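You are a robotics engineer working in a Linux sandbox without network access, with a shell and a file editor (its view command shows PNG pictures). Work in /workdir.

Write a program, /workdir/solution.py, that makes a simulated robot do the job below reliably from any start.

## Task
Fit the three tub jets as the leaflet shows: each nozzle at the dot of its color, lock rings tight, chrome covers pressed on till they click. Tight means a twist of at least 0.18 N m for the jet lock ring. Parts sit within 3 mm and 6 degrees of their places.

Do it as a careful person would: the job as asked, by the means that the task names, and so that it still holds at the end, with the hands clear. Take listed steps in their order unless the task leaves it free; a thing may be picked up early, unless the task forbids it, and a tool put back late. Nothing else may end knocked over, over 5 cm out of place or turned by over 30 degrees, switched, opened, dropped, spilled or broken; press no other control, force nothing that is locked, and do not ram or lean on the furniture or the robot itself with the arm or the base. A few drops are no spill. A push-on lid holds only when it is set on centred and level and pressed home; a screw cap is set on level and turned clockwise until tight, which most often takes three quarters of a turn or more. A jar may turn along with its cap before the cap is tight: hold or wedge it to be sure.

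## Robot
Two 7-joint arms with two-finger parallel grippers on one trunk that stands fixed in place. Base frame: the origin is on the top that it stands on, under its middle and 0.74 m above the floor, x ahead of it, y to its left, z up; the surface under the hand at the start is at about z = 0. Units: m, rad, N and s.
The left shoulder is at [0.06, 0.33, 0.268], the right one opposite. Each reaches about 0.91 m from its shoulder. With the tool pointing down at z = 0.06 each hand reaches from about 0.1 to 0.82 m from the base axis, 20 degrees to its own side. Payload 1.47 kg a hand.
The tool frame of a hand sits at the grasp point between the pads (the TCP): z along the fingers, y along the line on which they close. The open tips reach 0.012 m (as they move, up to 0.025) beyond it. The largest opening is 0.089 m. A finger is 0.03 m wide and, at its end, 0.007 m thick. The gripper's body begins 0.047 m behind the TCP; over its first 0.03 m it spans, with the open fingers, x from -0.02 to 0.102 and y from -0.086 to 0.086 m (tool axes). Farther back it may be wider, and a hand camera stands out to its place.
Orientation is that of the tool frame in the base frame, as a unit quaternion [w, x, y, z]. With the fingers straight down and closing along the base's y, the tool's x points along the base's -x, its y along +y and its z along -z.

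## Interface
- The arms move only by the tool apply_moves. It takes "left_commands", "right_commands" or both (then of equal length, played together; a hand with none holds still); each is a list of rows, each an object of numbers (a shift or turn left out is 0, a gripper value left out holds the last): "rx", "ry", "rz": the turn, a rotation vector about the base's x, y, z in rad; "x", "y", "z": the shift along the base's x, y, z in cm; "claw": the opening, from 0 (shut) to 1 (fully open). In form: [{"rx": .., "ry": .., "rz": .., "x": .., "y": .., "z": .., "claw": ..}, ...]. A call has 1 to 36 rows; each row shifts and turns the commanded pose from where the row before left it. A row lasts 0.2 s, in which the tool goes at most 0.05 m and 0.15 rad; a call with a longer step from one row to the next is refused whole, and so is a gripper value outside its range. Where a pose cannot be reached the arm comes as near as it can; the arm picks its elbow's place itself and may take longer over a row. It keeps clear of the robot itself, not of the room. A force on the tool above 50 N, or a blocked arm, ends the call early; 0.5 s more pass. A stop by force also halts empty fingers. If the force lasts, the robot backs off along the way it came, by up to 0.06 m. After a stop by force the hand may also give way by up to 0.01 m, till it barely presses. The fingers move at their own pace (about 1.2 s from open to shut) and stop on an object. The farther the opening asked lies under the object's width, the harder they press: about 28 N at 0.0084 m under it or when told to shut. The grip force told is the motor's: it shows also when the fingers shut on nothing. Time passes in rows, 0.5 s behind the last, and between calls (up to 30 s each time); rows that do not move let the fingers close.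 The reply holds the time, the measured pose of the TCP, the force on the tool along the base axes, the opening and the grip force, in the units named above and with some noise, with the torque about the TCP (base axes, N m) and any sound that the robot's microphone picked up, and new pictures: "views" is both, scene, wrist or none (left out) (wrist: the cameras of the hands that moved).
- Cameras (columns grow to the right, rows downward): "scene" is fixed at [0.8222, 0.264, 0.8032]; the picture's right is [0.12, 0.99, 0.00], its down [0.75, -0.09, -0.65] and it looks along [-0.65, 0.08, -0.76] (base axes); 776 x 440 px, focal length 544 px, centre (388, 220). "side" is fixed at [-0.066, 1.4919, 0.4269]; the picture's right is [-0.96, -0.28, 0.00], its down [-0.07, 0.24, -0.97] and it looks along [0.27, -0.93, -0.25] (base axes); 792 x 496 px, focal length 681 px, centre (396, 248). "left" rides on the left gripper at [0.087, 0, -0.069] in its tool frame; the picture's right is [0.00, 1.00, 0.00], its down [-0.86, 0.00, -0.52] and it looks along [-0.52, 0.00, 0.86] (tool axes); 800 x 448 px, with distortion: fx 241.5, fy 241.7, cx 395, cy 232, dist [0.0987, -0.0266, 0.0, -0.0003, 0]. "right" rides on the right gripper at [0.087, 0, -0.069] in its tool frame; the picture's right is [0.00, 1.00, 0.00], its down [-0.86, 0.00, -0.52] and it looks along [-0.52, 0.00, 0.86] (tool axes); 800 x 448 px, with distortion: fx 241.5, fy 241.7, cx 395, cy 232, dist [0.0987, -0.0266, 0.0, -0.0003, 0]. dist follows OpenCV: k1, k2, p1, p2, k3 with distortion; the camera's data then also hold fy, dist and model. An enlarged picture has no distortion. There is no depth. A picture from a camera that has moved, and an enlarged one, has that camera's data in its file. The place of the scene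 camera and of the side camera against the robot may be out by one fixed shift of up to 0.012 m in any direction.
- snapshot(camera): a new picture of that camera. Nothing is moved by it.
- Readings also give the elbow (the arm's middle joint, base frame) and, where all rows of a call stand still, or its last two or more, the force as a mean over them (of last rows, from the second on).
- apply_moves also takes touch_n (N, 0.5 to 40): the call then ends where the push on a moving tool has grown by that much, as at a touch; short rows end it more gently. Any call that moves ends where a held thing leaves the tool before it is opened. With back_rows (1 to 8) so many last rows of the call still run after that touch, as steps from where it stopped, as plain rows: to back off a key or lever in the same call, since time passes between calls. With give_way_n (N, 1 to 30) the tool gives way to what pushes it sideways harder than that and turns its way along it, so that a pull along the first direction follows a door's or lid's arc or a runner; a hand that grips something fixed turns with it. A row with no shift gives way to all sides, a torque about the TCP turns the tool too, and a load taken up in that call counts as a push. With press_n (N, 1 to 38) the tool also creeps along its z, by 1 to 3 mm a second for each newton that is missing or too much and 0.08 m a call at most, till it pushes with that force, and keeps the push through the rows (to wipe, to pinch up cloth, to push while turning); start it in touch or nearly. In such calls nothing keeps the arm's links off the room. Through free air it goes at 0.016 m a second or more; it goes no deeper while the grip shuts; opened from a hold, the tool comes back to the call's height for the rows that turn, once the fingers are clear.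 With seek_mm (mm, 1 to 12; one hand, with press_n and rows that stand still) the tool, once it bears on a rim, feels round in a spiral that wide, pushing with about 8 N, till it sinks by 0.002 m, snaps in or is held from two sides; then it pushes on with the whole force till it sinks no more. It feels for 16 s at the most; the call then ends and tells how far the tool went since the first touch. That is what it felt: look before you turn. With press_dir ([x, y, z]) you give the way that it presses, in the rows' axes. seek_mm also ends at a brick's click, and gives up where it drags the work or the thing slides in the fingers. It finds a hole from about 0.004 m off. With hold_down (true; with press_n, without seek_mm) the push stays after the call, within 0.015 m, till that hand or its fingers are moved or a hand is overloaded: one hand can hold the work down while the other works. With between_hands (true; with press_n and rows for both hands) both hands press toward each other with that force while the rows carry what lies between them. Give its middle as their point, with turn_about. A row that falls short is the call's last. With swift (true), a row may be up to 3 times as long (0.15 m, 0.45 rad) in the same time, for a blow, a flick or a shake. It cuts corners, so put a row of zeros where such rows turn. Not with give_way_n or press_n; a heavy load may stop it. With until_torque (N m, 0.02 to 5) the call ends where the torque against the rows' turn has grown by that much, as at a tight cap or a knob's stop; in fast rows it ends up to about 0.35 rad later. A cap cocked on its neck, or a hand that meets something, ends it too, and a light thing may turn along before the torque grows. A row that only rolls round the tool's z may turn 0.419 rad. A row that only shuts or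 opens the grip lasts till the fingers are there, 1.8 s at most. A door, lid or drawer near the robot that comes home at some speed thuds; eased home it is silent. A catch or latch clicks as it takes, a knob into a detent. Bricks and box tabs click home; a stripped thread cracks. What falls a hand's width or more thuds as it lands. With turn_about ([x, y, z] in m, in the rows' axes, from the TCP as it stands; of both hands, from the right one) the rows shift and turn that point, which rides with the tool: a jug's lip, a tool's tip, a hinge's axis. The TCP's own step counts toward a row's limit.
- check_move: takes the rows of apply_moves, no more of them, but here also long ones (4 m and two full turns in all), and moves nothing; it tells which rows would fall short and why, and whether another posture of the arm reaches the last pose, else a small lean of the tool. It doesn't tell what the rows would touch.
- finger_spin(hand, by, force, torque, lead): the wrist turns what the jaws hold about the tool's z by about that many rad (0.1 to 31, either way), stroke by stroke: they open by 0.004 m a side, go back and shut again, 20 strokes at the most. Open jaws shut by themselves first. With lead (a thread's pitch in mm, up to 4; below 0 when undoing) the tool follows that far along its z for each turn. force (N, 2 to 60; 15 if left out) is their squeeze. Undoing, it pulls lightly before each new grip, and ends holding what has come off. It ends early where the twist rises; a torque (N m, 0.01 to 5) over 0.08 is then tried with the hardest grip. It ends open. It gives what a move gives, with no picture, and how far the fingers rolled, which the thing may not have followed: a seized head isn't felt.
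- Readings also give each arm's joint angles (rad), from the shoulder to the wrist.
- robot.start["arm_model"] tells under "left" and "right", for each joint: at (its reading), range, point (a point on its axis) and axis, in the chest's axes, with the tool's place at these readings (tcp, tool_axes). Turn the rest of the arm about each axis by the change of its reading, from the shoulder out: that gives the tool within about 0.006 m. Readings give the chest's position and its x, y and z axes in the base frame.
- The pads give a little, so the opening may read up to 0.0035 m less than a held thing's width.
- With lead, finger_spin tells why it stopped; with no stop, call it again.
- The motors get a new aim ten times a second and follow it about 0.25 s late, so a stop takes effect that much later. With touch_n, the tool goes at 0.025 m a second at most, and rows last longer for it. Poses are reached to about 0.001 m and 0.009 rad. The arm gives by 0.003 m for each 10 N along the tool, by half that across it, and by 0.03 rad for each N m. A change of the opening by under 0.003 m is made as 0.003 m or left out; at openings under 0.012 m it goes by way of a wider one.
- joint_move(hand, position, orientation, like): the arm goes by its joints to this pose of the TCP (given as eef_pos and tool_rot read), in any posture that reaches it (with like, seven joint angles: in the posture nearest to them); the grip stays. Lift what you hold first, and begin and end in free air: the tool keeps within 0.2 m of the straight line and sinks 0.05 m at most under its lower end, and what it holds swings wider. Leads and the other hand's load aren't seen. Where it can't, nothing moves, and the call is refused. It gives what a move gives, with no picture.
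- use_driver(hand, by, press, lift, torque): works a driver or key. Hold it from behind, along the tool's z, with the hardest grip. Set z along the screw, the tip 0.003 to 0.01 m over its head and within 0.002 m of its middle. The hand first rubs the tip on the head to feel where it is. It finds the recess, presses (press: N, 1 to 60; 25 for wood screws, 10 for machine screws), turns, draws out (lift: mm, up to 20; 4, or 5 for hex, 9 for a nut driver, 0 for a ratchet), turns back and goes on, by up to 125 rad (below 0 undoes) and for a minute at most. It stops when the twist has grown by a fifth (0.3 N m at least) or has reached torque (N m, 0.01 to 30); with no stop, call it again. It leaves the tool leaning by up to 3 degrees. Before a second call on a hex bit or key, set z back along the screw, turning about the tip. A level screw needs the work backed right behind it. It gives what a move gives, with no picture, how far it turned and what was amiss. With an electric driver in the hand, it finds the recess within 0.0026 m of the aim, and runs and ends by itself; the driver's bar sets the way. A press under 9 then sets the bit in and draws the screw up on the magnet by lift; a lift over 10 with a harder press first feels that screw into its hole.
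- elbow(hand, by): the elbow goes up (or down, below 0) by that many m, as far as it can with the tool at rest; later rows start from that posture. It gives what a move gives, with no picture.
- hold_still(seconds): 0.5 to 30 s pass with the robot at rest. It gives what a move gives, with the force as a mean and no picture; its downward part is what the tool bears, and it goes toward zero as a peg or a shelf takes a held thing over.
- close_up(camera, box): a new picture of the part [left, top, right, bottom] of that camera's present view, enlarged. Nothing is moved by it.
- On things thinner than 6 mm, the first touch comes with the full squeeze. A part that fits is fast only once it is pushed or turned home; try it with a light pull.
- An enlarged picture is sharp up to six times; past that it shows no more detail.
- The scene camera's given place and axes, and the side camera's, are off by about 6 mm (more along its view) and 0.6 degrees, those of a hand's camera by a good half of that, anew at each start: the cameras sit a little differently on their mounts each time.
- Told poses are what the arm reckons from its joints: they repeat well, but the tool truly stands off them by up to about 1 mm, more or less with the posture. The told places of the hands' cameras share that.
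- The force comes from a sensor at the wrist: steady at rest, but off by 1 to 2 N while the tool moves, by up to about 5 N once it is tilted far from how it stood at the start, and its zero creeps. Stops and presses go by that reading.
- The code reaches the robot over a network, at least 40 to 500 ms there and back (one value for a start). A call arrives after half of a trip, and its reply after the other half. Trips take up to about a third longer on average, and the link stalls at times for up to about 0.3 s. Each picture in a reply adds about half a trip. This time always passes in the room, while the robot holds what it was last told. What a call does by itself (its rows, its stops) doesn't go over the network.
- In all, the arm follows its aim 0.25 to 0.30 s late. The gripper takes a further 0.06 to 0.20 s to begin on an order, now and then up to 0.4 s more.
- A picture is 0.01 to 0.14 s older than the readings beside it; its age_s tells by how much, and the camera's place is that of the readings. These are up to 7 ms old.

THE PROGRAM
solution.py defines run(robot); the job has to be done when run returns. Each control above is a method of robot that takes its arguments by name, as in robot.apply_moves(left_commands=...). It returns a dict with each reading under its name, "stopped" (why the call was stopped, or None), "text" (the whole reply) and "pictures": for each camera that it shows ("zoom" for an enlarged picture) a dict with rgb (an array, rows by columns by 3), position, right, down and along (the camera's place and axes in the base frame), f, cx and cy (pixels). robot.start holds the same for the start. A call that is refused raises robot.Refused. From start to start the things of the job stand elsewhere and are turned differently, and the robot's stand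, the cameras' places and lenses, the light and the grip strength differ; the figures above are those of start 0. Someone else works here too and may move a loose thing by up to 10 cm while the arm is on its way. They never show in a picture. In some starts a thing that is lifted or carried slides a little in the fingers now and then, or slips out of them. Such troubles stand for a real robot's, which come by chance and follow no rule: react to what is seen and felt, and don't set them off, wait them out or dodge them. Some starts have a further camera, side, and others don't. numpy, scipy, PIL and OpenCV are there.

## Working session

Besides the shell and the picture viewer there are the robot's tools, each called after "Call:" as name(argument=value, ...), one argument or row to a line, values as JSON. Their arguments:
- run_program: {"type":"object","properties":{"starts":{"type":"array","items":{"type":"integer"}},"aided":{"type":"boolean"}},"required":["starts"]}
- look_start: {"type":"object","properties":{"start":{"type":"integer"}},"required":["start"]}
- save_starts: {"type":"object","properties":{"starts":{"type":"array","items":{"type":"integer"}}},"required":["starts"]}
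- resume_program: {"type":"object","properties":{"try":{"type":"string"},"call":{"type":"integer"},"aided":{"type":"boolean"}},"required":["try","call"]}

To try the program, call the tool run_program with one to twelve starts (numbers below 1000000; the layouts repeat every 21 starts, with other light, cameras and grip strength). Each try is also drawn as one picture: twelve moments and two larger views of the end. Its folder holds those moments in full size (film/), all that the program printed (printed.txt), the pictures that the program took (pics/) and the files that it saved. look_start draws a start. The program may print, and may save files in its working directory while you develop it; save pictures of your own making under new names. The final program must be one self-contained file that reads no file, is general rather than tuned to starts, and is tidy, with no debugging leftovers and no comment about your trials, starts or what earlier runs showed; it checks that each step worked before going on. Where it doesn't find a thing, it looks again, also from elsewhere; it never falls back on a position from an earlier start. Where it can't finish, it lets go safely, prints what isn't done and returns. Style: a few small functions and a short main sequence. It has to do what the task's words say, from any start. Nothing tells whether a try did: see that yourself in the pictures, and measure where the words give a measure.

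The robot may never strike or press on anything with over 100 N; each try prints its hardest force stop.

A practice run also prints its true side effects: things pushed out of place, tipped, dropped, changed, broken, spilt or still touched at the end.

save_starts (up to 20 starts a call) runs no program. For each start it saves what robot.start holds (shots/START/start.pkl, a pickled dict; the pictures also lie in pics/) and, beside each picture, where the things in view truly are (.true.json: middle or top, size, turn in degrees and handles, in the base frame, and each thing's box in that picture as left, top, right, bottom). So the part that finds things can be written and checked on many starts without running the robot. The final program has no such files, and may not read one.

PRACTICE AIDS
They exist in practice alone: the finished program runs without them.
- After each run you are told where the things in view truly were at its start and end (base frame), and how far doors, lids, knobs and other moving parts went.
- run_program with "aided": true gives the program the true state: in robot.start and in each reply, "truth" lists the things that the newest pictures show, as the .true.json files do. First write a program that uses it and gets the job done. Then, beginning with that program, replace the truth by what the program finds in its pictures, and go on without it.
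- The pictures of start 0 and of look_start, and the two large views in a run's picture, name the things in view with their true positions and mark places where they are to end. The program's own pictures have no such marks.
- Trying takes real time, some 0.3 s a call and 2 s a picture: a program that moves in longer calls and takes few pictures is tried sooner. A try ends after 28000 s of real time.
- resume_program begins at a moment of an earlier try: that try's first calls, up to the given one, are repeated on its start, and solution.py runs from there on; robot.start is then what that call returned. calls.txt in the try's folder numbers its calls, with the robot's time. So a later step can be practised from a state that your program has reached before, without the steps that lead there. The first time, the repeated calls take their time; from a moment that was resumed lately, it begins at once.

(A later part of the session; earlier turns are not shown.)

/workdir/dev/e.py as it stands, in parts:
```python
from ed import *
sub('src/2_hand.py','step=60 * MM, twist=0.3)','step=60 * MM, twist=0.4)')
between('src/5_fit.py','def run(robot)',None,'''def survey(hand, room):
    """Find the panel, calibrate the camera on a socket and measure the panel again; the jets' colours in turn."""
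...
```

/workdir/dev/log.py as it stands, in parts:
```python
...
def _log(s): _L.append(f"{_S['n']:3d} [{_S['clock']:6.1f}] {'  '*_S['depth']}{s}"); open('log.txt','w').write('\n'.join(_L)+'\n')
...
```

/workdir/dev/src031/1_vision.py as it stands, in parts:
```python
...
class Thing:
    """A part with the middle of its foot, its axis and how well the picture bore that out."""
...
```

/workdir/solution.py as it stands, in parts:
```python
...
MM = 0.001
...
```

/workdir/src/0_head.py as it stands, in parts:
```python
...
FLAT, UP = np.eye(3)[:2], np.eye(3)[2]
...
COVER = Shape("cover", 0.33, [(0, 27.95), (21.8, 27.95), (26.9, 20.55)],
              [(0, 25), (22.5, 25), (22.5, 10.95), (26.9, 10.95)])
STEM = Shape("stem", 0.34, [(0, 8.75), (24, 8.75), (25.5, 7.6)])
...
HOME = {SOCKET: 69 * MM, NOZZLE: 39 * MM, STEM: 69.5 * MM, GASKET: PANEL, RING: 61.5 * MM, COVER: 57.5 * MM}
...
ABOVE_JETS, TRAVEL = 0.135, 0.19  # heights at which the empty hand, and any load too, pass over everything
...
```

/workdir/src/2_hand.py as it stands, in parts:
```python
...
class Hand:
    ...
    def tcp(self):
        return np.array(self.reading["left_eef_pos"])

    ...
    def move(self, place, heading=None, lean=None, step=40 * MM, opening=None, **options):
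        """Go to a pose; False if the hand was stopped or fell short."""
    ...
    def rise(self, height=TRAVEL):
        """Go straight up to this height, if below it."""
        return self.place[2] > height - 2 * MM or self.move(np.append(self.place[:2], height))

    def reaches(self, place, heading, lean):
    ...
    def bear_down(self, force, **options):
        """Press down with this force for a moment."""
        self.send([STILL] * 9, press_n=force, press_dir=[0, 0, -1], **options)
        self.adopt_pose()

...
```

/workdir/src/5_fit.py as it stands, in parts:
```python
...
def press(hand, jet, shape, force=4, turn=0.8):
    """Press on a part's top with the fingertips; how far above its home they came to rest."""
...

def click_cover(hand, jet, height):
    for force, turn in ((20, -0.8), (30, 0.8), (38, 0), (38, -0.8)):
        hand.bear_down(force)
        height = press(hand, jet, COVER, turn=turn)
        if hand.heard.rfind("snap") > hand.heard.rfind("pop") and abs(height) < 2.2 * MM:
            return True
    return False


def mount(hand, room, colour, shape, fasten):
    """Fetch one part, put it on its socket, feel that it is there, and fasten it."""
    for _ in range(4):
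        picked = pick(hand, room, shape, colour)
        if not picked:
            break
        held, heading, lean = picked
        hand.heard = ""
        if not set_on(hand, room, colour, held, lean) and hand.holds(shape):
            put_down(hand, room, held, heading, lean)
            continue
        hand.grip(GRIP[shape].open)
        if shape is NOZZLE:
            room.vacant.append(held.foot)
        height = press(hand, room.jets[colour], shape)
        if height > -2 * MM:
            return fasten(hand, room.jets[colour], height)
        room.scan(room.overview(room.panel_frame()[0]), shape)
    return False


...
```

```bash
cd /workdir; cat src/4_pick.py; cat dev/log.py; cat dev/lg.sh; cat dev/res.py; cat dev/build.sh
```

```text
# ---------------------------------------------------------------- picking

def grip_place(thing, heading, lean):
    """Where the TCP belongs so that the fingers hold the part as deep as they can."""
    grip, corner, fingers = GRIP[thing.shape], FINGER * abs(np.sin(lean)), tool_axes(heading, lean).apply(UP)
    if thing.upright:
        tips = thing.at(grip.edge + corner - (thing.bar is not None) * 5 * MM)
    else:
        tips = thing.at(grip.edge - MM + FINGER * np.cos(lean) + 22 * MM * max(fingers @ thing.axis, 0))
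        tips += UP * (2.5 * MM + corner - thing.shape.radius)
    return tips - fingers * tip_reach(grip.width)


def best_grip(hand, room, thing, choices, needed=-np.inf):
    """Of these headings and leans, the roomiest and plainest that the arm can reach the thing with."""
    rated = []
    for heading, lean in choices:
        place = grip_place(thing, heading, lean)
        wrist = abs(wrap(heading - bearing(place - hand.base)))
        misses = sum(abs(wrap(way - heading)) + abs(tilt - lean) < 0.3 for way, tilt in room.tried(thing))
        ease = min(room.clearance(place, heading, lean, GRIP[thing.shape].open, thing), 12 * MM)
        ease -= 0.4 * hand.cramp(place, heading, lean) + 10 * MM * misses
        if wrist < 2.5 and ease > needed:
            rated.append((wrist + 25 * abs(lean) - ease / MM, heading, lean))
    return next(((heading, lean) for _, heading, lean in sorted(rated)
                 if hand.reaches(grip_place(thing, heading, lean), heading, lean)), None)


def upright_choices(thing):
    """A gasket is taken across its bar, and with straight fingers, since it springs out of leaning ones."""
    headings = HEADINGS
    if thing.bar is not None:
        headings = [thing.bar + half + turn for half in (0, np.pi) for turn in (0, -0.2, 0.2)]
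    return [(heading, lean) for heading in headings for lean in ((0,) if thing.shape is GASKET else LEANS)]


def close_on(hand, thing, heading, lean, above):
    """Go down from this height, close on the thing and lift it; False if it was missed."""
    grip, place = GRIP[thing.shape], grip_place(thing, heading, lean)
    hand.move(np.append(place[:2], above - 0.02), heading, lean)
    hand.move(place, heading, lean, step=4 * MM, touch_n=5)
    if np.linalg.norm(hand.tcp - place) < 2.5 * MM:
        hand.grip(grip.shut)
        if hand.opening < grip.width + 4 * MM and hand.holds(thing.shape) and hand.rise(above + 0.02):
            return hand.holds(thing.shape)
        hand.grip(grip.open)
    return False


def take(hand, room, thing, heading, lean):
    """Look closely at a thing and pick it up; how it lay, or None if it is gone or was missed."""
    above = thing.middle[2] + thing.extent[1] + 0.055
    place = grip_place(thing, heading, lean)
    hand.move(np.append(place[:2], TRAVEL), heading, lean, opening=GRIP[thing.shape].open)
    hand.move(np.append(place[:2], above), heading, lean)
    seen = examine(hand.look(thing.middle, 0.045), thing, 8 * MM)
    room.things.remove(thing)
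    room.last_seen[thing.shape] = thing.middle
    if seen.certainty > 1 and seen.colour == thing.colour:
        askew = 0 if seen.upright else wrap(bearing(seen.axis) - bearing(thing.axis))
        if close_on(hand, seen, heading + askew, lean, above):
            return seen
    room.misses.append((thing, heading, lean))
    return None


def put_down(hand, room, thing, heading, lean):
    """Set the held part down as this thing, and let go."""
    place = grip_place(thing, heading, lean)
    hand.rise()
    hand.move(np.append(place[:2], TRAVEL), heading, lean)
    hand.move(place + 0.025 * UP, heading, lean)
    hand.move(place - 8 * MM * UP, heading, lean, step=2 * MM, touch_n=3)
    hand.grip(GRIP[thing.shape].open)
    room.things.append(thing)


def stand_up(hand, room, thing):
    """Take a lying nozzle by its stem with the hand aslant, slant the hand the other way and set it down.

    Where there is no room for that grip, take it from above and lay it where there is."""
    way = bearing(-thing.axis)
    choice = (best_grip(hand, room, thing, [(way, SLANT)], SPARE)
              or best_grip(hand, room, thing, [(way + half, lean) for half in (0, np.pi) for lean in LEANS]))
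    taken = choice and take(hand, room, thing, *choice)
    if not (taken and hand.rise()):
        return
    for spot in [taken.middle - NOZZLE.radius * UP, *room.vacant]:
        if choice[1] == SLANT:
            goal = replace(taken, foot=spot, axis=UP)
            if pose := best_grip(hand, room, goal, [(heading, -SLANT) for heading in HEADINGS], SPARE):
                return put_down(hand, room, goal, *pose)
            continue
        for new_way in bearing(spot - hand.base) + np.array([1.5, -1.5, 1, -1, 2, -2, 0]):
            goal = replace(taken, foot=spot + NOZZLE.radius * (UP + 2 * level(new_way)), axis=-level(new_way))
            poses = [(new_way + choice[0] - way, choice[1]), (new_way, SLANT)]
            if all(best_grip(hand, room, goal, [pose], 3 * SPARE) for pose in poses):
                return put_down(hand, room, goal, *poses[0])
    put_down(hand, room, taken, *choice)


def pick(hand, room, shape, colour):
    """Find a part and lift it upright; how it stood and was taken, or None."""
    for _ in range(12):
        if thing := room.find(shape, colour):
            room.scan(room.overview(thing.middle, 0.23), shape)
            thing = room.known(shape, colour)
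        if not thing:
            break
        if not thing.upright:
            stand_up(hand, room, thing)
        elif choice := best_grip(hand, room, thing, upright_choices(thing)):
            if taken := take(hand, room, thing, *choice):
                return taken, *choice
    return None




# ======== development logging
import time as _time, pickle as _pickle
np.set_printoptions(precision=4, suppress=True, linewidth=200)
_L=[]; _P=[]; _S={'clock':0,'truth':None,'n':0,'pic':0,'depth':0}
def _log(s): _L.append(f"{_S['n']:3d} [{_S['clock']:6.1f}] {'  '*_S['depth']}{s}"); open('log.txt','w').write('\n'.join(_L)+'\n')
def _fmt(x):
    if isinstance(x,Thing): return f"<{x.shape.name} {x.colour or ''} {np.round(x.foot*1000,1)} ax={np.round(x.axis,2)} s={x.score:.2f}{'' if x.bar is None else ' bar=%.2f'%x.bar}>"
    if isinstance(x,Shape): return x.name
    if isinstance(x,np.ndarray): return str(np.round(x*1000,1))
    if isinstance(x,float): return f'{x:.4f}'
    if isinstance(x,(tuple,list)): return '('+', '.join(map(_fmt,x))+')' if len(x)<8 else '..'
    if isinstance(x,dict): return '{'+', '.join(f'{k}:{_fmt(v)}' for k,v in x.items())+'}'
    if isinstance(x,(Hand,Room,View)) or callable(x): return ''
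    return str(x)
class _Robot:
    def __init__(s,r): s._r=r; s.start=r.start; s.Refused=r.Refused
    def __getattr__(s,name):
        f=getattr(s._r,name)
        def call(**kw):
            r=f(**kw); _S['n']+=1; _S['clock']=r.get('clock',_S['clock'])
            if r.get('truth'): _S['truth']=r['truth']
            ex={a:b for a,b in r.items() if not a.startswith(('left','right','chest','stopped')) and a not in('text','pictures','truth','clock','arm_model','stops so far')}
            if name=='close_up': _S['pic']+=1; _log(f"picture #{_S['pic']}")
            elif name=='check_move':
                if 'every row' not in r['text']: _log('check '+r['text'][26:170])
            elif r['stopped'] or ex or name!='apply_moves' or 'touch_n' in kw or 'press_n' in kw or (len(kw.get('left_commands',[]))==1 and r['left_finger_force']>1 and r['left_grip_width']>0.005):
                _log(f"{name[:5]} {kw.get('touch_n','')}{'ease' if 'press_n' in kw else ''} p={np.array(r['left_eef_pos'])*1000} w={r['left_grip_width']} ff={r['left_finger_force']} F={r['left_force']} Tz={r['left_ft_torque'][2]} {(r['stopped'] or '').replace('stopped in ','').replace(' (left hand)','').replace('the force on the tool changed by as much as was asked','touch').split('; the comm')[0][:150]} {ex or ''}")
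            return r
        return call
def _wrap(f,name,quiet=False,nest=True):
    def g(*a,**k):
        args=' '.join(filter(None,map(_fmt,a)))
        if nest: _log(f'{name} {args}'); _S['depth']+=1
        try: r=f(*a,**k)
        finally:
            if nest: _S['depth']-=1
        if not (quiet and (r or 'touch_n' in k)): _log(f"{name} -> {_fmt(r)}" if nest else f"{name} {args if quiet else _fmt(a[2:]) if name=='press' else ''} -> {_fmt(r)}")
        return r
    return g
def _fit(f):
    def g(view,guess,*a):
        r=f(view,guess,*a)
        if not _S.get('scan'):
            t=[q for q in (_S['truth'] or []) if r.shape.name in q['name'] and np.linalg.norm(q['centre']-r.middle)<0.02]
            _log(f"fit {_fmt(r)} moved {_fmt(r.foot-guess.foot)}"+(f" err {_fmt(r.middle-t[0]['centre'])} tilt {t[0]['tilt']}" if t else ''))
        return r
    return g
def _quiet(f,name):
    def g(self,*a,**k):
        _S['scan']=1; t=_time.process_time(); old=list(self.things); r=f(self,*a,**k); _S['scan']=0
        _log(f"{name} {_time.process_time()-t:.1f}s "+(_fmt(r) if r is not None else ' '.join(_fmt(x) for x in self.things if x not in old))); return r
    return g
fit=_fit(fit); Room.scan=_quiet(Room.scan,'scan'); Room.sockets_in=_quiet(Room.sockets_in,'sockets'); Hand.move=_wrap(Hand.move,'MOVE',True,False)
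for _n in 'best_grip in_hand press'.split(): globals()[_n]=_wrap(globals()[_n],_n,False,False)
for _n in 'calibrate take put_down stand_up set_on centre mount'.split():
    if _n in globals(): globals()[_n]=_wrap(globals()[_n],_n)
_cal=calibrate
def calibrate(hand,room):
    r=_cal(hand,room); _log(f'camera mount {hand.mount.tolist()}'); return r
def _resumed(robot, mount, jets, shape):
    robot.start = robot.hold_still(seconds=0.5) | {'pictures': robot._r.snapshot(camera='left')['pictures'], 'arm_model': {'left': {'point': [[0.06,0.33,0]]}}}
    hand = Hand(robot); hand.mount = np.array(mount); room = Room(hand)
    room.jets = {c: Thing(shape, np.array([x*MM, y*MM, HOME[shape]]), UP) for c,(x,y) in jets.items()}; room.leaflet = room.panel_frame()
    return hand, room
_run=run
def run(robot):
    _run(_Robot(robot)); _log(f'end cpu {_time.process_time():.0f}')
#!/bin/bash
# lg.sh run from_pattern lines width
f=/workdir/runs/$1/log.txt
n=$(grep -n -m1 -- "$2" $f | cut -d: -f1)
tail -n +$n $f | grep -v "picture #\|press ->\|Tz=[-0-9.]*  {'stops so far': '[^']*'}\|s=0.[012].*moved.*\]$\|MOVE.*135\. \] *-> False" | sed -E "s/\{'stops so far': '[^']*'\}//; s/ ax=\[-?0\.0? +-?0\.0? +1\. ?\]//g; s/ +/ /g; s/\[ /[/g; s/ \]/]/g; s/ Tz=[-0-9.]*//; s/^ ?([0-9]+) \[[ 0-9.]*\]/\1/; s/the held thing left the tool/LEFT/" | head -${3:-60} | cut -c1-${4:-150}
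# res.py RUN SOCKET|STEM body.py : builds solution.py for a resumed run, with the calibration of that run
import sys,re,glob
L=open(f'/workdir/runs/{sys.argv[1]}/log.txt').read()
mount=re.findall(r'camera mount (.*)',L)[-1]
jets={c:(float(x),float(y)) for c,x,y in re.findall(r'(\w+):<\w+ +\[ *([-\d.]+) +([-\d.]+)',re.findall(r'sockets .*',L)[-1])}
src=''.join(open(f).read() for f in sorted(glob.glob('/workdir/src/*.py')))+open('/workdir/dev/log.py').read()
body=''.join('    '+l+'\n' for l in sys.stdin.read().split('\n'))
open('/workdir/solution.py','w').write(src+f"\ndef _run(robot):\n    hand, room = _resumed(robot, {mount}, {jets}, {sys.argv[2]})\n"+body)
#!/bin/bash
# no argument: the plain program; with an argument: the library parts plus that dev file
cd /workdir
if [ -z "$1" ]; then cat src/*.py > solution.py; else cat src/*.py dev/$1 > solution.py; fi
```

```bash
cd /workdir; for s in 31 35; do echo == $s; n=$(grep -n -m1 "pop" runs/031_start$s/log.txt | cut -d: -f1); sed -n "$((n-16)),$((n+12))p" runs/031_start$s/log.txt | sed -E "s/ +/ /g" | cut -c1-220; done; grep -c pop runs/031_start*/log.txt
```

```text
== 31
451 [ 986.1] set_on blue <cover [402.7 99.5 7. ] ax=[0. 0. 1.] s=0.52> 0
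454 [ 991.0] picture #68
454 [ 991.0] fit <stem [250.7 450.6 69.5] ax=[0. 0. 1.] s=0.58> moved [-0.2 0.4 0. ]
454 [ 991.0] fit <stem [264.6 462.8 69.5] ax=[0. 0. 1.] s=0.17> moved [-0.4 -2.4 0. ]
454 [ 991.0] fit <stem [237.6 463.1 69.5] ax=[0. 0. 1.] s=0.13> moved [-1.3 -1.1 0. ]
455 [ 991.0] picture #69
455 [ 991.0] fit <cover [244.5 411. 113.8] ax=[0. 0. 1.] s=0.53> moved [ 0.2 -0.1 -0.7]
455 [ 991.0] fit <cover [244.5 410.8 113.8] ax=[0. 0. 1.] s=0.54> moved [ 0.2 -0.3 -0.8]
455 [ 991.0] in_hand -> [ 0.2 -0.1 -25.2]
457 [ 997.9] apply 3 p=[251.5 450.7 84.2] w=0.0547 ff=27.5 F=[1.6, 0.1, -4.1] Tz=0.02 row 20: touch 
458 [1000.5] apply ease p=[251.2 450.4 82.9] w=0.0547 ff=27.4 F=[2.7, 0.0, 2.8] Tz=-0.01 
458 [1000.5] set_on -> True
465 [1012.0] apply 4 p=[251. 450.4 110.7] w=0.0245 ff=0.2 F=[-1.1, -0.1, 0.6] Tz=0.0 row 12: touch 
465 [1012.0] press (cover) -> 0.0014
466 [1015.1] apply ease p=[252.9 450.5 110.2] w=0.0191 ff=3.5 F=[-4.9, -5.2, 19.2] Tz=-0.03 {'heard': 'snap'}
467 [1016.3] MOVE [252.9 450.5 135. ] -> False
472 [1026.1] apply 4 p=[251.2 450.5 110.6] w=0.0245 ff=0.1 F=[-1.5, -0.3, 2.4] Tz=0.01 row 12: touch {'heard': 'pop'}
472 [1026.1] press (cover) -> 0.0013
473 [1029.2] apply ease p=[252.2 453. 110. ] w=0.0205 ff=2.0 F=[-12.6, -0.1, 28.7] Tz=-0.02 {'heard': 'snap'}
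474 [1030.9] MOVE [252.2 453. 135. ] -> False
479 [1040.8] apply 4 p=[250.9 451.1 110. ] w=0.0241 ff=0.3 F=[-0.9, -0.4, 0.8] Tz=0.0 row 12: touch 
479 [1040.8] press (cover) -> 0.0007
479 [1040.8] mount -> True
480 [1042.5] end cpu 35
== 35
383 [ 858.4] set_on grey <cover [394.1 196.7 6.9] ax=[0. 0. 1.] s=0.52> 0
386 [ 862.5] picture #61
386 [ 862.5] fit <stem [251.6 249.7 69.5] ax=[0. 0. 1.] s=0.52> moved [-0.4 0.1 0. ]
386 [ 862.5] fit <stem [271.2 258.8 69.5] ax=[0. 0. 1.] s=0.13> moved [ 0.2 -0.8 0. ]
386 [ 862.5] fit <stem [228.7 256.9 69.5] ax=[0. 0. 1.] s=0.12> moved [-0.3 -0.8 0. ]
387 [ 862.5] picture #62
387 [ 862.5] fit <cover [216.4 233.9 113.9] ax=[0. 0. 1.] s=0.54> moved [-0.2 -0.3 -0.3]
387 [ 862.5] fit <cover [216. 233.7 113.7] ax=[0.02 0.01 1. ] s=0.57> moved [-0.6 -0.5 -0.6]
387 [ 862.5] in_hand -> [ -0.2 -0.3 -24.8]
389 [ 869.2] apply 3 p=[251.9 250.5 86.6] w=0.0568 ff=27.0 F=[-0.5, -0.8, 1.8] Tz=-0.02 row 20: touch 
390 [ 871.8] apply ease p=[252.4 249.2 82.9] w=0.0568 ff=26.7 F=[-1.0, -0.5, 6.2] Tz=-0.01 
390 [ 871.8] set_on -> True
397 [ 882.8] apply 4 p=[251.8 249.3 110.7] w=0.024 ff=0.0 F=[0.3, -1.0, 1.2] Tz=-0.01 row 11: touch 
397 [ 882.8] press (cover) -> 0.0014
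398 [ 885.4] apply ease p=[252.7 248.3 109.6] w=0.0248 ff=3.4 F=[-7.2, 0.8, 20.4] Tz=0.04 {'heard': 'snap'}
399 [ 886.5] MOVE [252.7 248.3 135. ] -> False
404 [ 896.1] apply 4 p=[252.1 249.4 109.7] w=0.0237 ff=0.0 F=[0.4, -1.2, 0.6] Tz=-0.01 row 13: touch {'heard': 'pop'}
404 [ 896.1] press (cover) -> 0.0004
405 [ 899.2] apply ease p=[254.4 249.8 108.7] w=0.024 ff=0.0 F=[-6.1, 5.9, 25.5] Tz=0.01 {'heard': 'snap'}
406 [ 900.0] apply p=[252.1 249.6 122.2] w=0.0237 ff=0.0 F=[0.3, -1.1, 0.4] Tz=-0.02 row 2: the held thing left the tool 
411 [ 909.7] apply 4 p=[251.1 249.6 109.5] w=0.0237 ff=0.1 F=[-0.3, -1.2, 1.5] Tz=-0.02 row 12: touch 
411 [ 909.7] press (cover) -> 0.0002
411 [ 909.7] mount -> True
411 [ 909.7] mount blue cover
414 [ 913.1] picture #63
414 [ 913.1] scan 0.4s <cover [403.3 279.5 7.3] ax=[0. 0. 1.] s=0.55>
415 [ 913.1] best_grip -> (6.1087, 0)
415 [ 913.1] take <cover [403.3 279.5 7.3] ax=[0. 0. 1.] s=0.55> 6.1087 0
418 [ 916.8] picture #64
runs/031_start31/log.txt:1
runs/031_start32/log.txt:1
runs/031_start33/log.txt:0
runs/031_start34/log.txt:0
runs/031_start35/log.txt:1
runs/031_start36/log.txt:1
runs/031_start37/log.txt:0
runs/031_start38/log.txt:1
runs/031_start39/log.txt:0
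runs/031_start40/log.txt:0
runs/031_start41/log.txt:0
```

```bash
cd /workdir; ls runs/031_start31 | head; sed -n 460,490p runs/031_start31/calls.txt | cut -c1-250
```

```text
calls.txt
film
film.png
log.txt
pics
printed.txt
solution.py
460 1003.6 s apply_moves
461 1004.8 s apply_moves
462 1006.6 s apply_moves
463 1007.7 s apply_moves
464 1008.9 s apply_moves
465 1012.0 s apply_moves
466 1015.1 s apply_moves
467 1016.3 s apply_moves
468 1017.2 s apply_moves
469 1018.4 s apply_moves
470 1021.8 s apply_moves
471 1022.9 s apply_moves
472 1026.1 s apply_moves
473 1029.2 s apply_moves
474 1030.9 s apply_moves
475 1031.9 s apply_moves
476 1033.0 s apply_moves
477 1036.4 s apply_moves
478 1037.6 s apply_moves
479 1040.8 s apply_moves
480 1042.5 s apply_moves
```

```bash
cd /workdir; python3 dev/res.py 031_start31 STEM <<'EOF'
jet = Thing(STEM, np.append(hand.tcp[:2], HOME[STEM]), UP)
def wait(t):
    hand.reading = robot.hold_still(seconds=t)
for k, force in enumerate((20, 20, 30, 15)):
    _log(f'--- force {force}')
    hand.bear_down(force)
    hand.rise(ABOVE_JETS); hand.rise(ABOVE_JETS)
    wait(10); wait(10)
    for turn in (-0.8, 0.8, 0):
        press(hand, jet, COVER, turn=turn)
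hand.rise(0.2)
EOF
```

```text
(no output)
```

Call:
resume_program(
  try="031_start31",
  call=465,
)

```text
start 31: the program ran to its end; ended at 1225 s after 79 calls; force stops 0; side effects: none; picture: runs/032_start31/film.png
truly, at the start (base frame, m): blue jet nozzle middle [0.164, 0.739, 0.028], turned -111.0 degrees; jet gasket middle [0.213, 0.135, 0.017], turned -90.0 degrees; yellow jet nozzle middle [0.107, 0.557, 0.028], turned -152.0 degrees; jet gasket middle [0.258, 0.05, 0.017], turned -90.0 degrees; grey jet nozzle middle [0.287, 0.582, 0.035], turned -81.0 degrees; jet gasket middle [0.303, 0.135, 0.017], turned -90.0 degrees; jet lock ring middle [0.365, 0.585, 0.015], turned 28.0 degrees; chrome jet cover middle [0.396, 0.29, 0.021], turned -96.0 degrees; jet lock ring middle [0.403, 0.515, 0.015], turned -90.0 degrees; chrome jet cover middle [0.442, 0.181, 0.021], turned -150.0 degrees; jet lock ring middle [0.403, 0.43, 0.015], turned -90.0 degrees; chrome jet cover middle [0.403, 0.1, 0.021], turned -90.0 degrees; teal pajama top middle [0.31, -0.228, 0.022], its own corners (two of the hem, then the upper outer ends) [[0.333, -0.279, 0.003], [0.304, -0.224, 0.002], [0.372, -0.196, 0.001], [0.195, -0.272, 0.002]], the middle of its top edge [0.275, -0.183, 0.002], 22% lying open; folded pajama top middle [0.577, -0.264, 0.031], turned 1.0 degrees; folded pajama top middle [0.576, -0.256, 0.01], turned -1.0 degrees
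truly, at the end (base frame, m): blue jet nozzle middle [0.251, 0.451, 0.067], turned -113.0 degrees; jet gasket middle [0.253, 0.25, 0.059], turned -66.0 degrees; yellow jet nozzle middle [0.252, 0.351, 0.067], turned -179.0 degrees; jet gasket middle [0.252, 0.452, 0.059], turned 1.0 degrees; grey jet nozzle middle [0.253, 0.251, 0.067], turned -108.0 degrees; jet lock ring middle [0.251, 0.451, 0.069], turned 40.0 degrees; chrome jet cover middle [0.253, 0.251, 0.071], turned -63.0 degrees; jet lock ring middle [0.252, 0.351, 0.069], turned -77.0 degrees; chrome jet cover middle [0.252, 0.351, 0.071], turned -48.0 degrees; jet lock ring middle [0.253, 0.251, 0.07], turned -86.0 degrees; chrome jet cover middle [0.252, 0.451, 0.072], turned 20.0 degrees; jet panel middle [0.252, 0.351, 0.039], turned -90.0 degrees; tub jets board middle [0.329, 0.35, 0.007], turned -90.0 degrees; teal pajama top middle [0.31, -0.228, 0.022], its own corners (two of the hem, then the upper outer ends) [[0.333, -0.279, 0.003], [0.304, -0.224, 0.002], [0.372, -0.196, 0.001], [0.195, -0.272, 0.002]], the middle of its top edge [0.275, -0.183, 0.002], 22% lying open; tub jets leaflet middle [0.6, 0.35, 0.133], turned -90.0 degrees; folded pajama top middle [0.577, -0.264, 0.031], turned 1.0 degrees
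```

```bash
cd /workdir; sed -E "s/ +/ /g" runs/032_start31/log.txt | cut -c1-200 | head -90; cat runs/032_start31/printed.txt | tail -20
```

```text
 1 [1013.2] hold_ p=[250.8 450.4 110.6] w=0.0245 ff=0.2 F=[-0.8, 0.0, 0.4] Tz=0.01 
 1 [1013.2] --- force 20
 2 [1016.1] apply ease p=[252.9 450.6 110.1] w=0.0205 ff=0.4 F=[-3.6, -5.0, 18.5] Tz=0.06 {'heard': 'snap'}
 3 [1017.2] MOVE [252.9 450.6 135. ] -> False
 5 [1029.1] hold_ p=[250.6 450.4 134.5] w=0.0241 ff=0.0 F=[-0.6, 0.0, 0.1] Tz=0.0 
 6 [1039.8] hold_ p=[250.6 450.4 134.5] w=0.0241 ff=0.0 F=[-0.8, 0.1, 0.3] Tz=0.01 
 10 [1048.3] apply 4 p=[251.2 450.4 110.7] w=0.0241 ff=0.1 F=[-1.0, -0.4, 2.2] Tz=0.01 row 12: touch {'heard': 'pop'}
 10 [1048.3] press (cover) -> 0.0014
 15 [1057.9] apply 4 p=[251.3 450.7 110.5] w=0.0241 ff=0.1 F=[-1.1, -0.2, 0.8] Tz=0.02 row 11: touch 
 15 [1057.9] press (cover) -> 0.0012
 20 [1066.4] apply 4 p=[250.9 450.6 110.5] w=0.0241 ff=0.4 F=[-0.3, 0.2, 0.5] Tz=0.01 row 12: touch 
 20 [1066.4] press (cover) -> 0.0012
 20 [1066.4] --- force 20
 21 [1069.0] apply ease p=[251.6 450.6 110.1] w=0.0245 ff=1.0 F=[-7.5, -4.2, 20.1] Tz=0.09 {'heard': 'snap'}
 22 [1070.2] MOVE [251.6 450.6 135. ] -> False
 24 [1082.0] hold_ p=[250.8 450.1 134.7] w=0.0241 ff=0.0 F=[-0.7, -0.1, 0.1] Tz=0.0 
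 25 [1092.8] hold_ p=[250.8 450.1 134.7] w=0.0241 ff=0.0 F=[-0.8, 0.3, -0.2] Tz=0.01 
 29 [1100.1] apply 4 p=[250.6 450.6 110.5] w=0.0241 ff=0.7 F=[-0.1, 0.6, 1.4] Tz=0.01 row 11: touch {'heard': 'pop'}
 29 [1100.1] press (cover) -> 0.0012
 34 [1109.8] apply 4 p=[251.2 450.8 110.5] w=0.0241 ff=0.0 F=[-1.2, 0.0, 1.2] Tz=0.01 row 11: touch 
 34 [1109.8] press (cover) -> 0.0012
 39 [1118.3] apply 4 p=[251.1 450.5 110.7] w=0.0241 ff=0.6 F=[-0.9, 0.0, 0.7] Tz=0.01 row 12: touch 
 39 [1118.3] press (cover) -> 0.0014
 39 [1118.3] --- force 30
 40 [1121.5] apply ease p=[252. 451.8 109.4] w=0.0238 ff=7.7 F=[-12.2, -7.6, 34.2] Tz=-0.16 {'heard': 'snap'}
 41 [1122.5] apply p=[251.2 450.2 121. ] w=0.0209 ff=0.0 F=[-0.5, 0.0, 0.3] Tz=0.0 row 2: the held thing left the tool 
 43 [1134.4] hold_ p=[252.2 451.4 134.8] w=0.0238 ff=0.1 F=[-0.6, 0.4, -0.1] Tz=0.0 
 44 [1145.1] hold_ p=[252.2 451.4 134.8] w=0.0238 ff=0.0 F=[-0.8, 0.4, 0.2] Tz=0.0 
 48 [1152.5] apply 4 p=[250.5 450.8 110. ] w=0.0238 ff=0.0 F=[-1.3, 0.2, 1.0] Tz=0.02 row 12: touch 
 48 [1152.5] press (cover) -> 0.0007
 53 [1162.2] apply 4 p=[251.2 450.6 110.1] w=0.023 ff=0.1 F=[-0.9, 0.4, 1.1] Tz=0.01 row 12: touch 
 53 [1162.2] press (cover) -> 0.0008
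 58 [1170.8] apply 4 p=[251.1 450.5 110. ] w=0.0238 ff=0.1 F=[-0.9, 0.1, 1.2] Tz=0.01 row 12: touch 
 58 [1170.8] press (cover) -> 0.0007
 58 [1170.8] --- force 15
 59 [1173.4] apply ease p=[251.4 450.7 109.9] w=0.0238 ff=0.2 F=[-7.2, -3.8, 14.1] Tz=0.02 
 62 [1186.4] hold_ p=[251.3 451. 134.9] w=0.0238 ff=0.1 F=[-0.6, 0.0, 0.1] Tz=0.0 
 63 [1197.1] hold_ p=[251.3 451. 134.9] w=0.0238 ff=0.0 F=[-0.7, 0.4, -0.1] Tz=0.01 
 67 [1204.5] apply 4 p=[250.8 450.7 110.5] w=0.023 ff=0.0 F=[-1.1, 0.0, 2.3] Tz=0.0 row 12: touch {'heard': 'pop'}
 67 [1204.5] press (cover) -> 0.0012
 72 [1214.5] apply 4 p=[251.6 450.6 110.7] w=0.0238 ff=0.1 F=[-0.7, 0.3, 0.9] Tz=0.0 row 12: touch 
 72 [1214.5] press (cover) -> 0.0014
 77 [1222.9] apply 4 p=[251.2 450.2 110.6] w=0.0238 ff=0.3 F=[-0.6, 0.3, 1.0] Tz=0.01 row 11: touch 
 77 [1222.9] press (cover) -> 0.0013
 78 [1224.5] end cpu 1
```

```bash
cd /workdir; for s in 31 32 33 34 35 36 37 38 39 40 41; do echo -n "$s: "; awk '/mount .* cover/{printf " | "; c=1} c&&/press \(cover\)/{printf "%s ", $NF} c&&/heard/{match($0,/heard.: .[a-z, ]*/); printf "[%s] ", substr($0,RSTART+9,RLENGTH-9)}' runs/031_start$s/log.txt; echo; done
```

```text
31:  | 0.0014 [snap] 0.0002  | 0.0012 [snap] 0.0004  | 0.0014 [snap] [pop] 0.0013 [snap] 0.0007 
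32:  | 0.0012 [snap] 0.0004  | 0.0013 [snap] [pop] 0.0004 [snap] -0.0001  | 0.0014 [snap] 0.0005 
33:  | 0.0010 [snap] 0.0001  | 0.0013 [snap] 0.0006  | 0.0010 [snap] -0.0000 
34:  | 0.0014 [snap] 0.0001  | 0.0015 [snap] 0.0002  | 0.0012 [snap] 0.0001 
35:  | 0.0014 [snap] [pop] 0.0004 [snap] 0.0002  | 0.0013 [snap] 0.0003  | 0.0014 [snap] 0.0002 
36:  | 0.0013 [snap] 0.0002  | 0.0013 [snap] 0.0002  | 0.0014 [snap] [pop] -0.0000 [snap] -0.0000 
37:  | 0.0008 [snap] -0.0003  | 0.0009 [snap] -0.0004  | 0.0009 [snap] -0.0000 
38:  | 0.0014 [snap] -0.0000  | 0.0013 [snap] 0.0005  | 0.0012 [snap] [pop] -0.0000 [snap] -0.0001 
39:  | 0.0014 [snap] -0.0000  | 0.0013 [snap] -0.0001  | 0.0012 [snap] 0.0002 
40:  | 0.0014 [snap] 0.0001  | 0.0015 [snap] 0.0001  | 0.0013 [snap] 0.0004 
41:  | 0.0013 0.0012 [snap] 0.0001  | 0.0013 [snap] -0.0001  | 0.0013 [snap] 0.0002 
```

```bash
cd /workdir; for s in 31 32 33 34 35 36 37 38 39 40 41; do awk '/mount .* cover/{c=1} c&&/ease/&&/w=0.0[12]/' runs/031_start$s/log.txt | sed -E "s/ +/ /g; s/^/$s /" | cut -c1-130; done | head -50
```

```text
31 402 [ 903.1] apply ease p=[254. 248.3 109. ] w=0.0245 ff=1.8 F=[-9.5, 0.4, 21.5] Tz=0.08 {'heard': 'snap'}
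31 434 [ 958.8] apply ease p=[253.2 349.3 109.2] w=0.0248 ff=1.7 F=[-5.8, -4.5, 19.0] Tz=0.08 {'heard': 'snap'}
31 466 [1015.1] apply ease p=[252.9 450.5 110.2] w=0.0191 ff=3.5 F=[-4.9, -5.2, 19.2] Tz=-0.03 {'heard': 'snap'}
31 473 [1029.2] apply ease p=[252.2 453. 110. ] w=0.0205 ff=2.0 F=[-12.6, -0.1, 28.7] Tz=-0.02 {'heard': 'snap'}
32 390 [ 872.1] apply ease p=[253.7 248.2 109.1] w=0.0248 ff=1.6 F=[-7.3, 0.7, 19.9] Tz=0.19 {'heard': 'snap'}
32 422 [ 927.3] apply ease p=[255.1 349.3 109.3] w=0.0248 ff=1.9 F=[-7.2, -5.3, 21.5] Tz=0.06 {'heard': 'snap'}
32 429 [ 941.4] apply ease p=[255.1 351.7 107.9] w=0.0296 ff=5.2 F=[-11.5, 3.1, 28.2] Tz=-0.02 {'heard': 'snap'}
32 477 [1020.5] apply ease p=[253.8 451.2 109.5] w=0.0175 ff=8.8 F=[-9.3, -6.5, 23.5] Tz=-0.03 {'heard': 'snap'}
33 388 [ 834.8] apply ease p=[248.7 248.2 109.2] w=0.0245 ff=1.5 F=[-7.0, 0.1, 19.3] Tz=0.01 {'heard': 'snap'}
33 420 [ 885.8] apply ease p=[252.3 348.4 109.7] w=0.0199 ff=3.9 F=[-5.2, -2.6, 19.3] Tz=0.07 {'heard': 'snap'}
33 452 [ 937.7] apply ease p=[253.3 450.1 109.2] w=0.0247 ff=2.7 F=[-5.8, -4.6, 17.4] Tz=-0.07 {'heard': 'snap'}
34 440 [1023.6] apply ease p=[255.4 248.9 109. ] w=0.0211 ff=1.6 F=[-7.3, -2.9, 19.7] Tz=0.06 {'heard': 'snap'}
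34 472 [1082.9] apply ease p=[255.6 349.9 108.9] w=0.0232 ff=0.1 F=[-5.4, -5.2, 18.8] Tz=0.04 {'heard': 'snap'}
34 516 [1160.8] apply ease p=[255.2 450.9 109.3] w=0.0199 ff=4.4 F=[-4.9, -8.3, 20.1] Tz=0.03 {'heard': 'snap'}
35 398 [ 885.4] apply ease p=[252.7 248.3 109.6] w=0.0248 ff=3.4 F=[-7.2, 0.8, 20.4] Tz=0.04 {'heard': 'snap'}
35 405 [ 899.2] apply ease p=[254.4 249.8 108.7] w=0.024 ff=0.0 F=[-6.1, 5.9, 25.5] Tz=0.01 {'heard': 'snap'}
35 437 [ 952.5] apply ease p=[254.1 449.6 108.9] w=0.0256 ff=1.2 F=[-3.0, -5.8, 18.1] Tz=-0.08 {'heard': 'snap'}
35 469 [1008.7] apply ease p=[254.2 349.3 109.1] w=0.0253 ff=5.7 F=[-5.9, -4.8, 19.6] Tz=0.01 {'heard': 'snap'}
36 388 [ 846.3] apply ease p=[252. 248.6 109.2] w=0.0244 ff=2.8 F=[-10.4, -0.3, 20.7] Tz=0.07 {'heard': 'snap'}
36 424 [ 902.6] apply ease p=[253.3 147.5 109.4] w=0.0203 ff=0.5 F=[-6.5, 2.3, 18.8] Tz=-0.01 {'heard': 'snap'}
36 431 [ 916.9] apply ease p=[255.2 148.5 109. ] w=0.0212 ff=3.4 F=[-4.5, 8.9, 31.0] Tz=-0.08 {'heard': 'snap'}
37 386 [ 897.6] apply ease p=[252.8 249. 108.1] w=0.0276 ff=2.9 F=[-7.1, 1.9, 21.4] Tz=-0.16 {'heard': 'snap'}
37 418 [ 953.1] apply ease p=[253.1 349.5 108.4] w=0.0256 ff=1.1 F=[-4.6, -1.3, 18.1] Tz=-0.03 {'heard': 'snap'}
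37 450 [1010.5] apply ease p=[253.4 450.8 109.2] w=0.0188 ff=1.9 F=[-3.8, -6.2, 20.7] Tz=-0.02 {'heard': 'snap'}
38 434 [1107.6] apply ease p=[256.3 450.9 109.3] w=0.0203 ff=0.9 F=[-3.1, -8.1, 20.6] Tz=-0.07 {'heard': 'snap'}
38 466 [1173.5] apply ease p=[255.9 350. 109.8] w=0.0211 ff=4.0 F=[-8.0, -4.1, 23.1] Tz=-0.15 {'heard': 'snap'}
38 511 [1263.8] apply ease p=[256.5 250.5 109. ] w=0.0203 ff=2.4 F=[-8.8, 10.3, 30.9] Tz=-0.09 {'heard': 'snap'}
39 428 [ 947.6] apply ease p=[253.5 248.8 109.2] w=0.0201 ff=0.9 F=[-3.1, 0.0, 18.0] Tz=0.12 {'heard': 'snap'}
39 462 [1003.9] apply ease p=[255.1 349.2 109.2] w=0.0204 ff=1.4 F=[-5.6, -4.7, 20.4] Tz=0.17 {'heard': 'snap'}
39 494 [1058.7] apply ease p=[254.5 450.5 109.5] w=0.0201 ff=1.0 F=[-1.9, -7.3, 20.7] Tz=0.04 {'heard': 'snap'}
40 439 [1048.3] apply ease p=[254.1 248.5 109. ] w=0.0243 ff=1.9 F=[-5.9, -0.2, 19.2] Tz=0.05 {'heard': 'snap'}
40 471 [1111.7] apply ease p=[252.9 450.7 109.4] w=0.0248 ff=2.5 F=[-4.8, -5.9, 19.7] Tz=0.08 {'heard': 'snap'}
40 515 [1193.6] apply ease p=[254.8 350.2 109.4] w=0.02 ff=0.1 F=[-5.4, -5.6, 20.5] Tz=-0.02 {'heard': 'snap'}
41 413 [ 940.5] apply ease p=[254.3 350. 110.1] w=0.0244 ff=2.0 F=[-7.2, -0.6, 19.4] Tz=0.01 
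41 420 [ 954.5] apply ease p=[255.5 352. 109.2] w=0.0216 ff=2.4 F=[-11.1, 5.4, 30.6] Tz=-0.05 {'heard': 'snap'}
41 452 [1009.6] apply ease p=[255. 248.8 109. ] w=0.0237 ff=1.4 F=[-8.0, 1.1, 21.5] Tz=0.03 {'heard': 'snap'}
41 486 [1066.2] apply ease p=[254.4 148.5 109.1] w=0.0205 ff=0.7 F=[-7.1, 2.6, 19.3] Tz=0.08 {'heard': 'snap'}
```

```bash
cd /workdir; python3 - <<'EOF'
import re
p='src/5_fit.py'; s=open(p).read()
a=s.index('def click_cover'); b=s.index('def mount')
s=s[:a]+'''def click_cover(hand, jet, height):
    """Press harder each time till it snaps; then leave it alone, since a tap can spring it."""
    for force, turn in ((20, 0.8), (30, -0.8), (38, 0), (38, 0.8)):
        if force > 20:
            press(hand, jet, COVER, turn=turn)
        hand.bear_down(force)
        hand.rise(ABOVE_JETS)
        if hand.heard.rfind("snap") > hand.heard.rfind("pop"):
            return True
    return False


'''+s[b:]
open(p,'w').write(s)
p='src/2_hand.py'; s=open(p).read()
old='''        return self.place[2] > height - 2 * MM or self.move(np.append(self.place[:2], height))
'''
new='''        return any(self.place[2] > height - 2 * MM or self.move(np.append(self.place[:2], height)) for _ in range(2))
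'''
assert old in s
open(p,'w').write(s.replace(old,new))
EOF
dev/build.sh log.py; python3 -c "import ast;ast.parse(open('solution.py').read())"; cat dev/sum.py
```

```text
# sum.py RUN : one line per start with what was out of the ordinary
import sys,glob,re
for d in sorted(glob.glob(f'/workdir/runs/{sys.argv[1]}_start*'),key=lambda s:int(s.split('start')[1])):
    try: L=open(d+'/log.txt').read().split('\n')
    except FileNotFoundError: print(d,'no log'); continue
    ev=[]; cur=''; cnt={}
    def flush():
        exp={'take':1,'set_on':1,'ease':{'nozzle':1,'gasket':1,'ring':1,'cover':2}.get(cur.split()[-1] if cur else '',0),'finge':1,'scan':3}
        odd=[f'{k}x{v}' for k,v in cnt.items() if v>exp.get(k,0)]
        if odd: ev.append(f"{cur}@{at}: {' '.join(odd)}")
    at=0
    for l in L:
        m=re.match(r'\s*(\d+) \[\s*([\d.]+)\]\s+(.*)',l)
        if not m: continue
        n,t,s=m.groups(); w=s.split()
        if w[0]=='mount' and w[1]!='->': flush(); cur=w[1]+' '+w[-1]; cnt={}; at=n
        for key,hit in (('take',w[0]=='take' and w[1]!='->'),('set_on',w[0]=='set_on' and w[1]!='->'),('ease','ease' in w),('finge',w[0]=='finge'),('stand_up',w[0]=='stand_up' and w[1]!='->'),('put_down',w[0]=='put_down' and w[1]!='->'),('centre',w[0]=='centre' and w[1]!='->'),('MOVEFAIL',w[0]=='MOVE'),('FAILED',s=='mount -> False'),('NOSET',s=='set_on -> False'),('scan',w[0]=='scan'),('LIMIT','its limit' in s),('check',w[0]=='check')):
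            if hit: cnt[key]=cnt.get(key,0)+1
        h=re.search(r"'heard': '([^']*)'",s)
        if h and h.group(1)!='snap': cnt[h.group(1)]=cnt.get(h.group(1),0)+1
    flush(); print(d.split('/')[-1],f'{t}s','|',' | '.join(ev))
```

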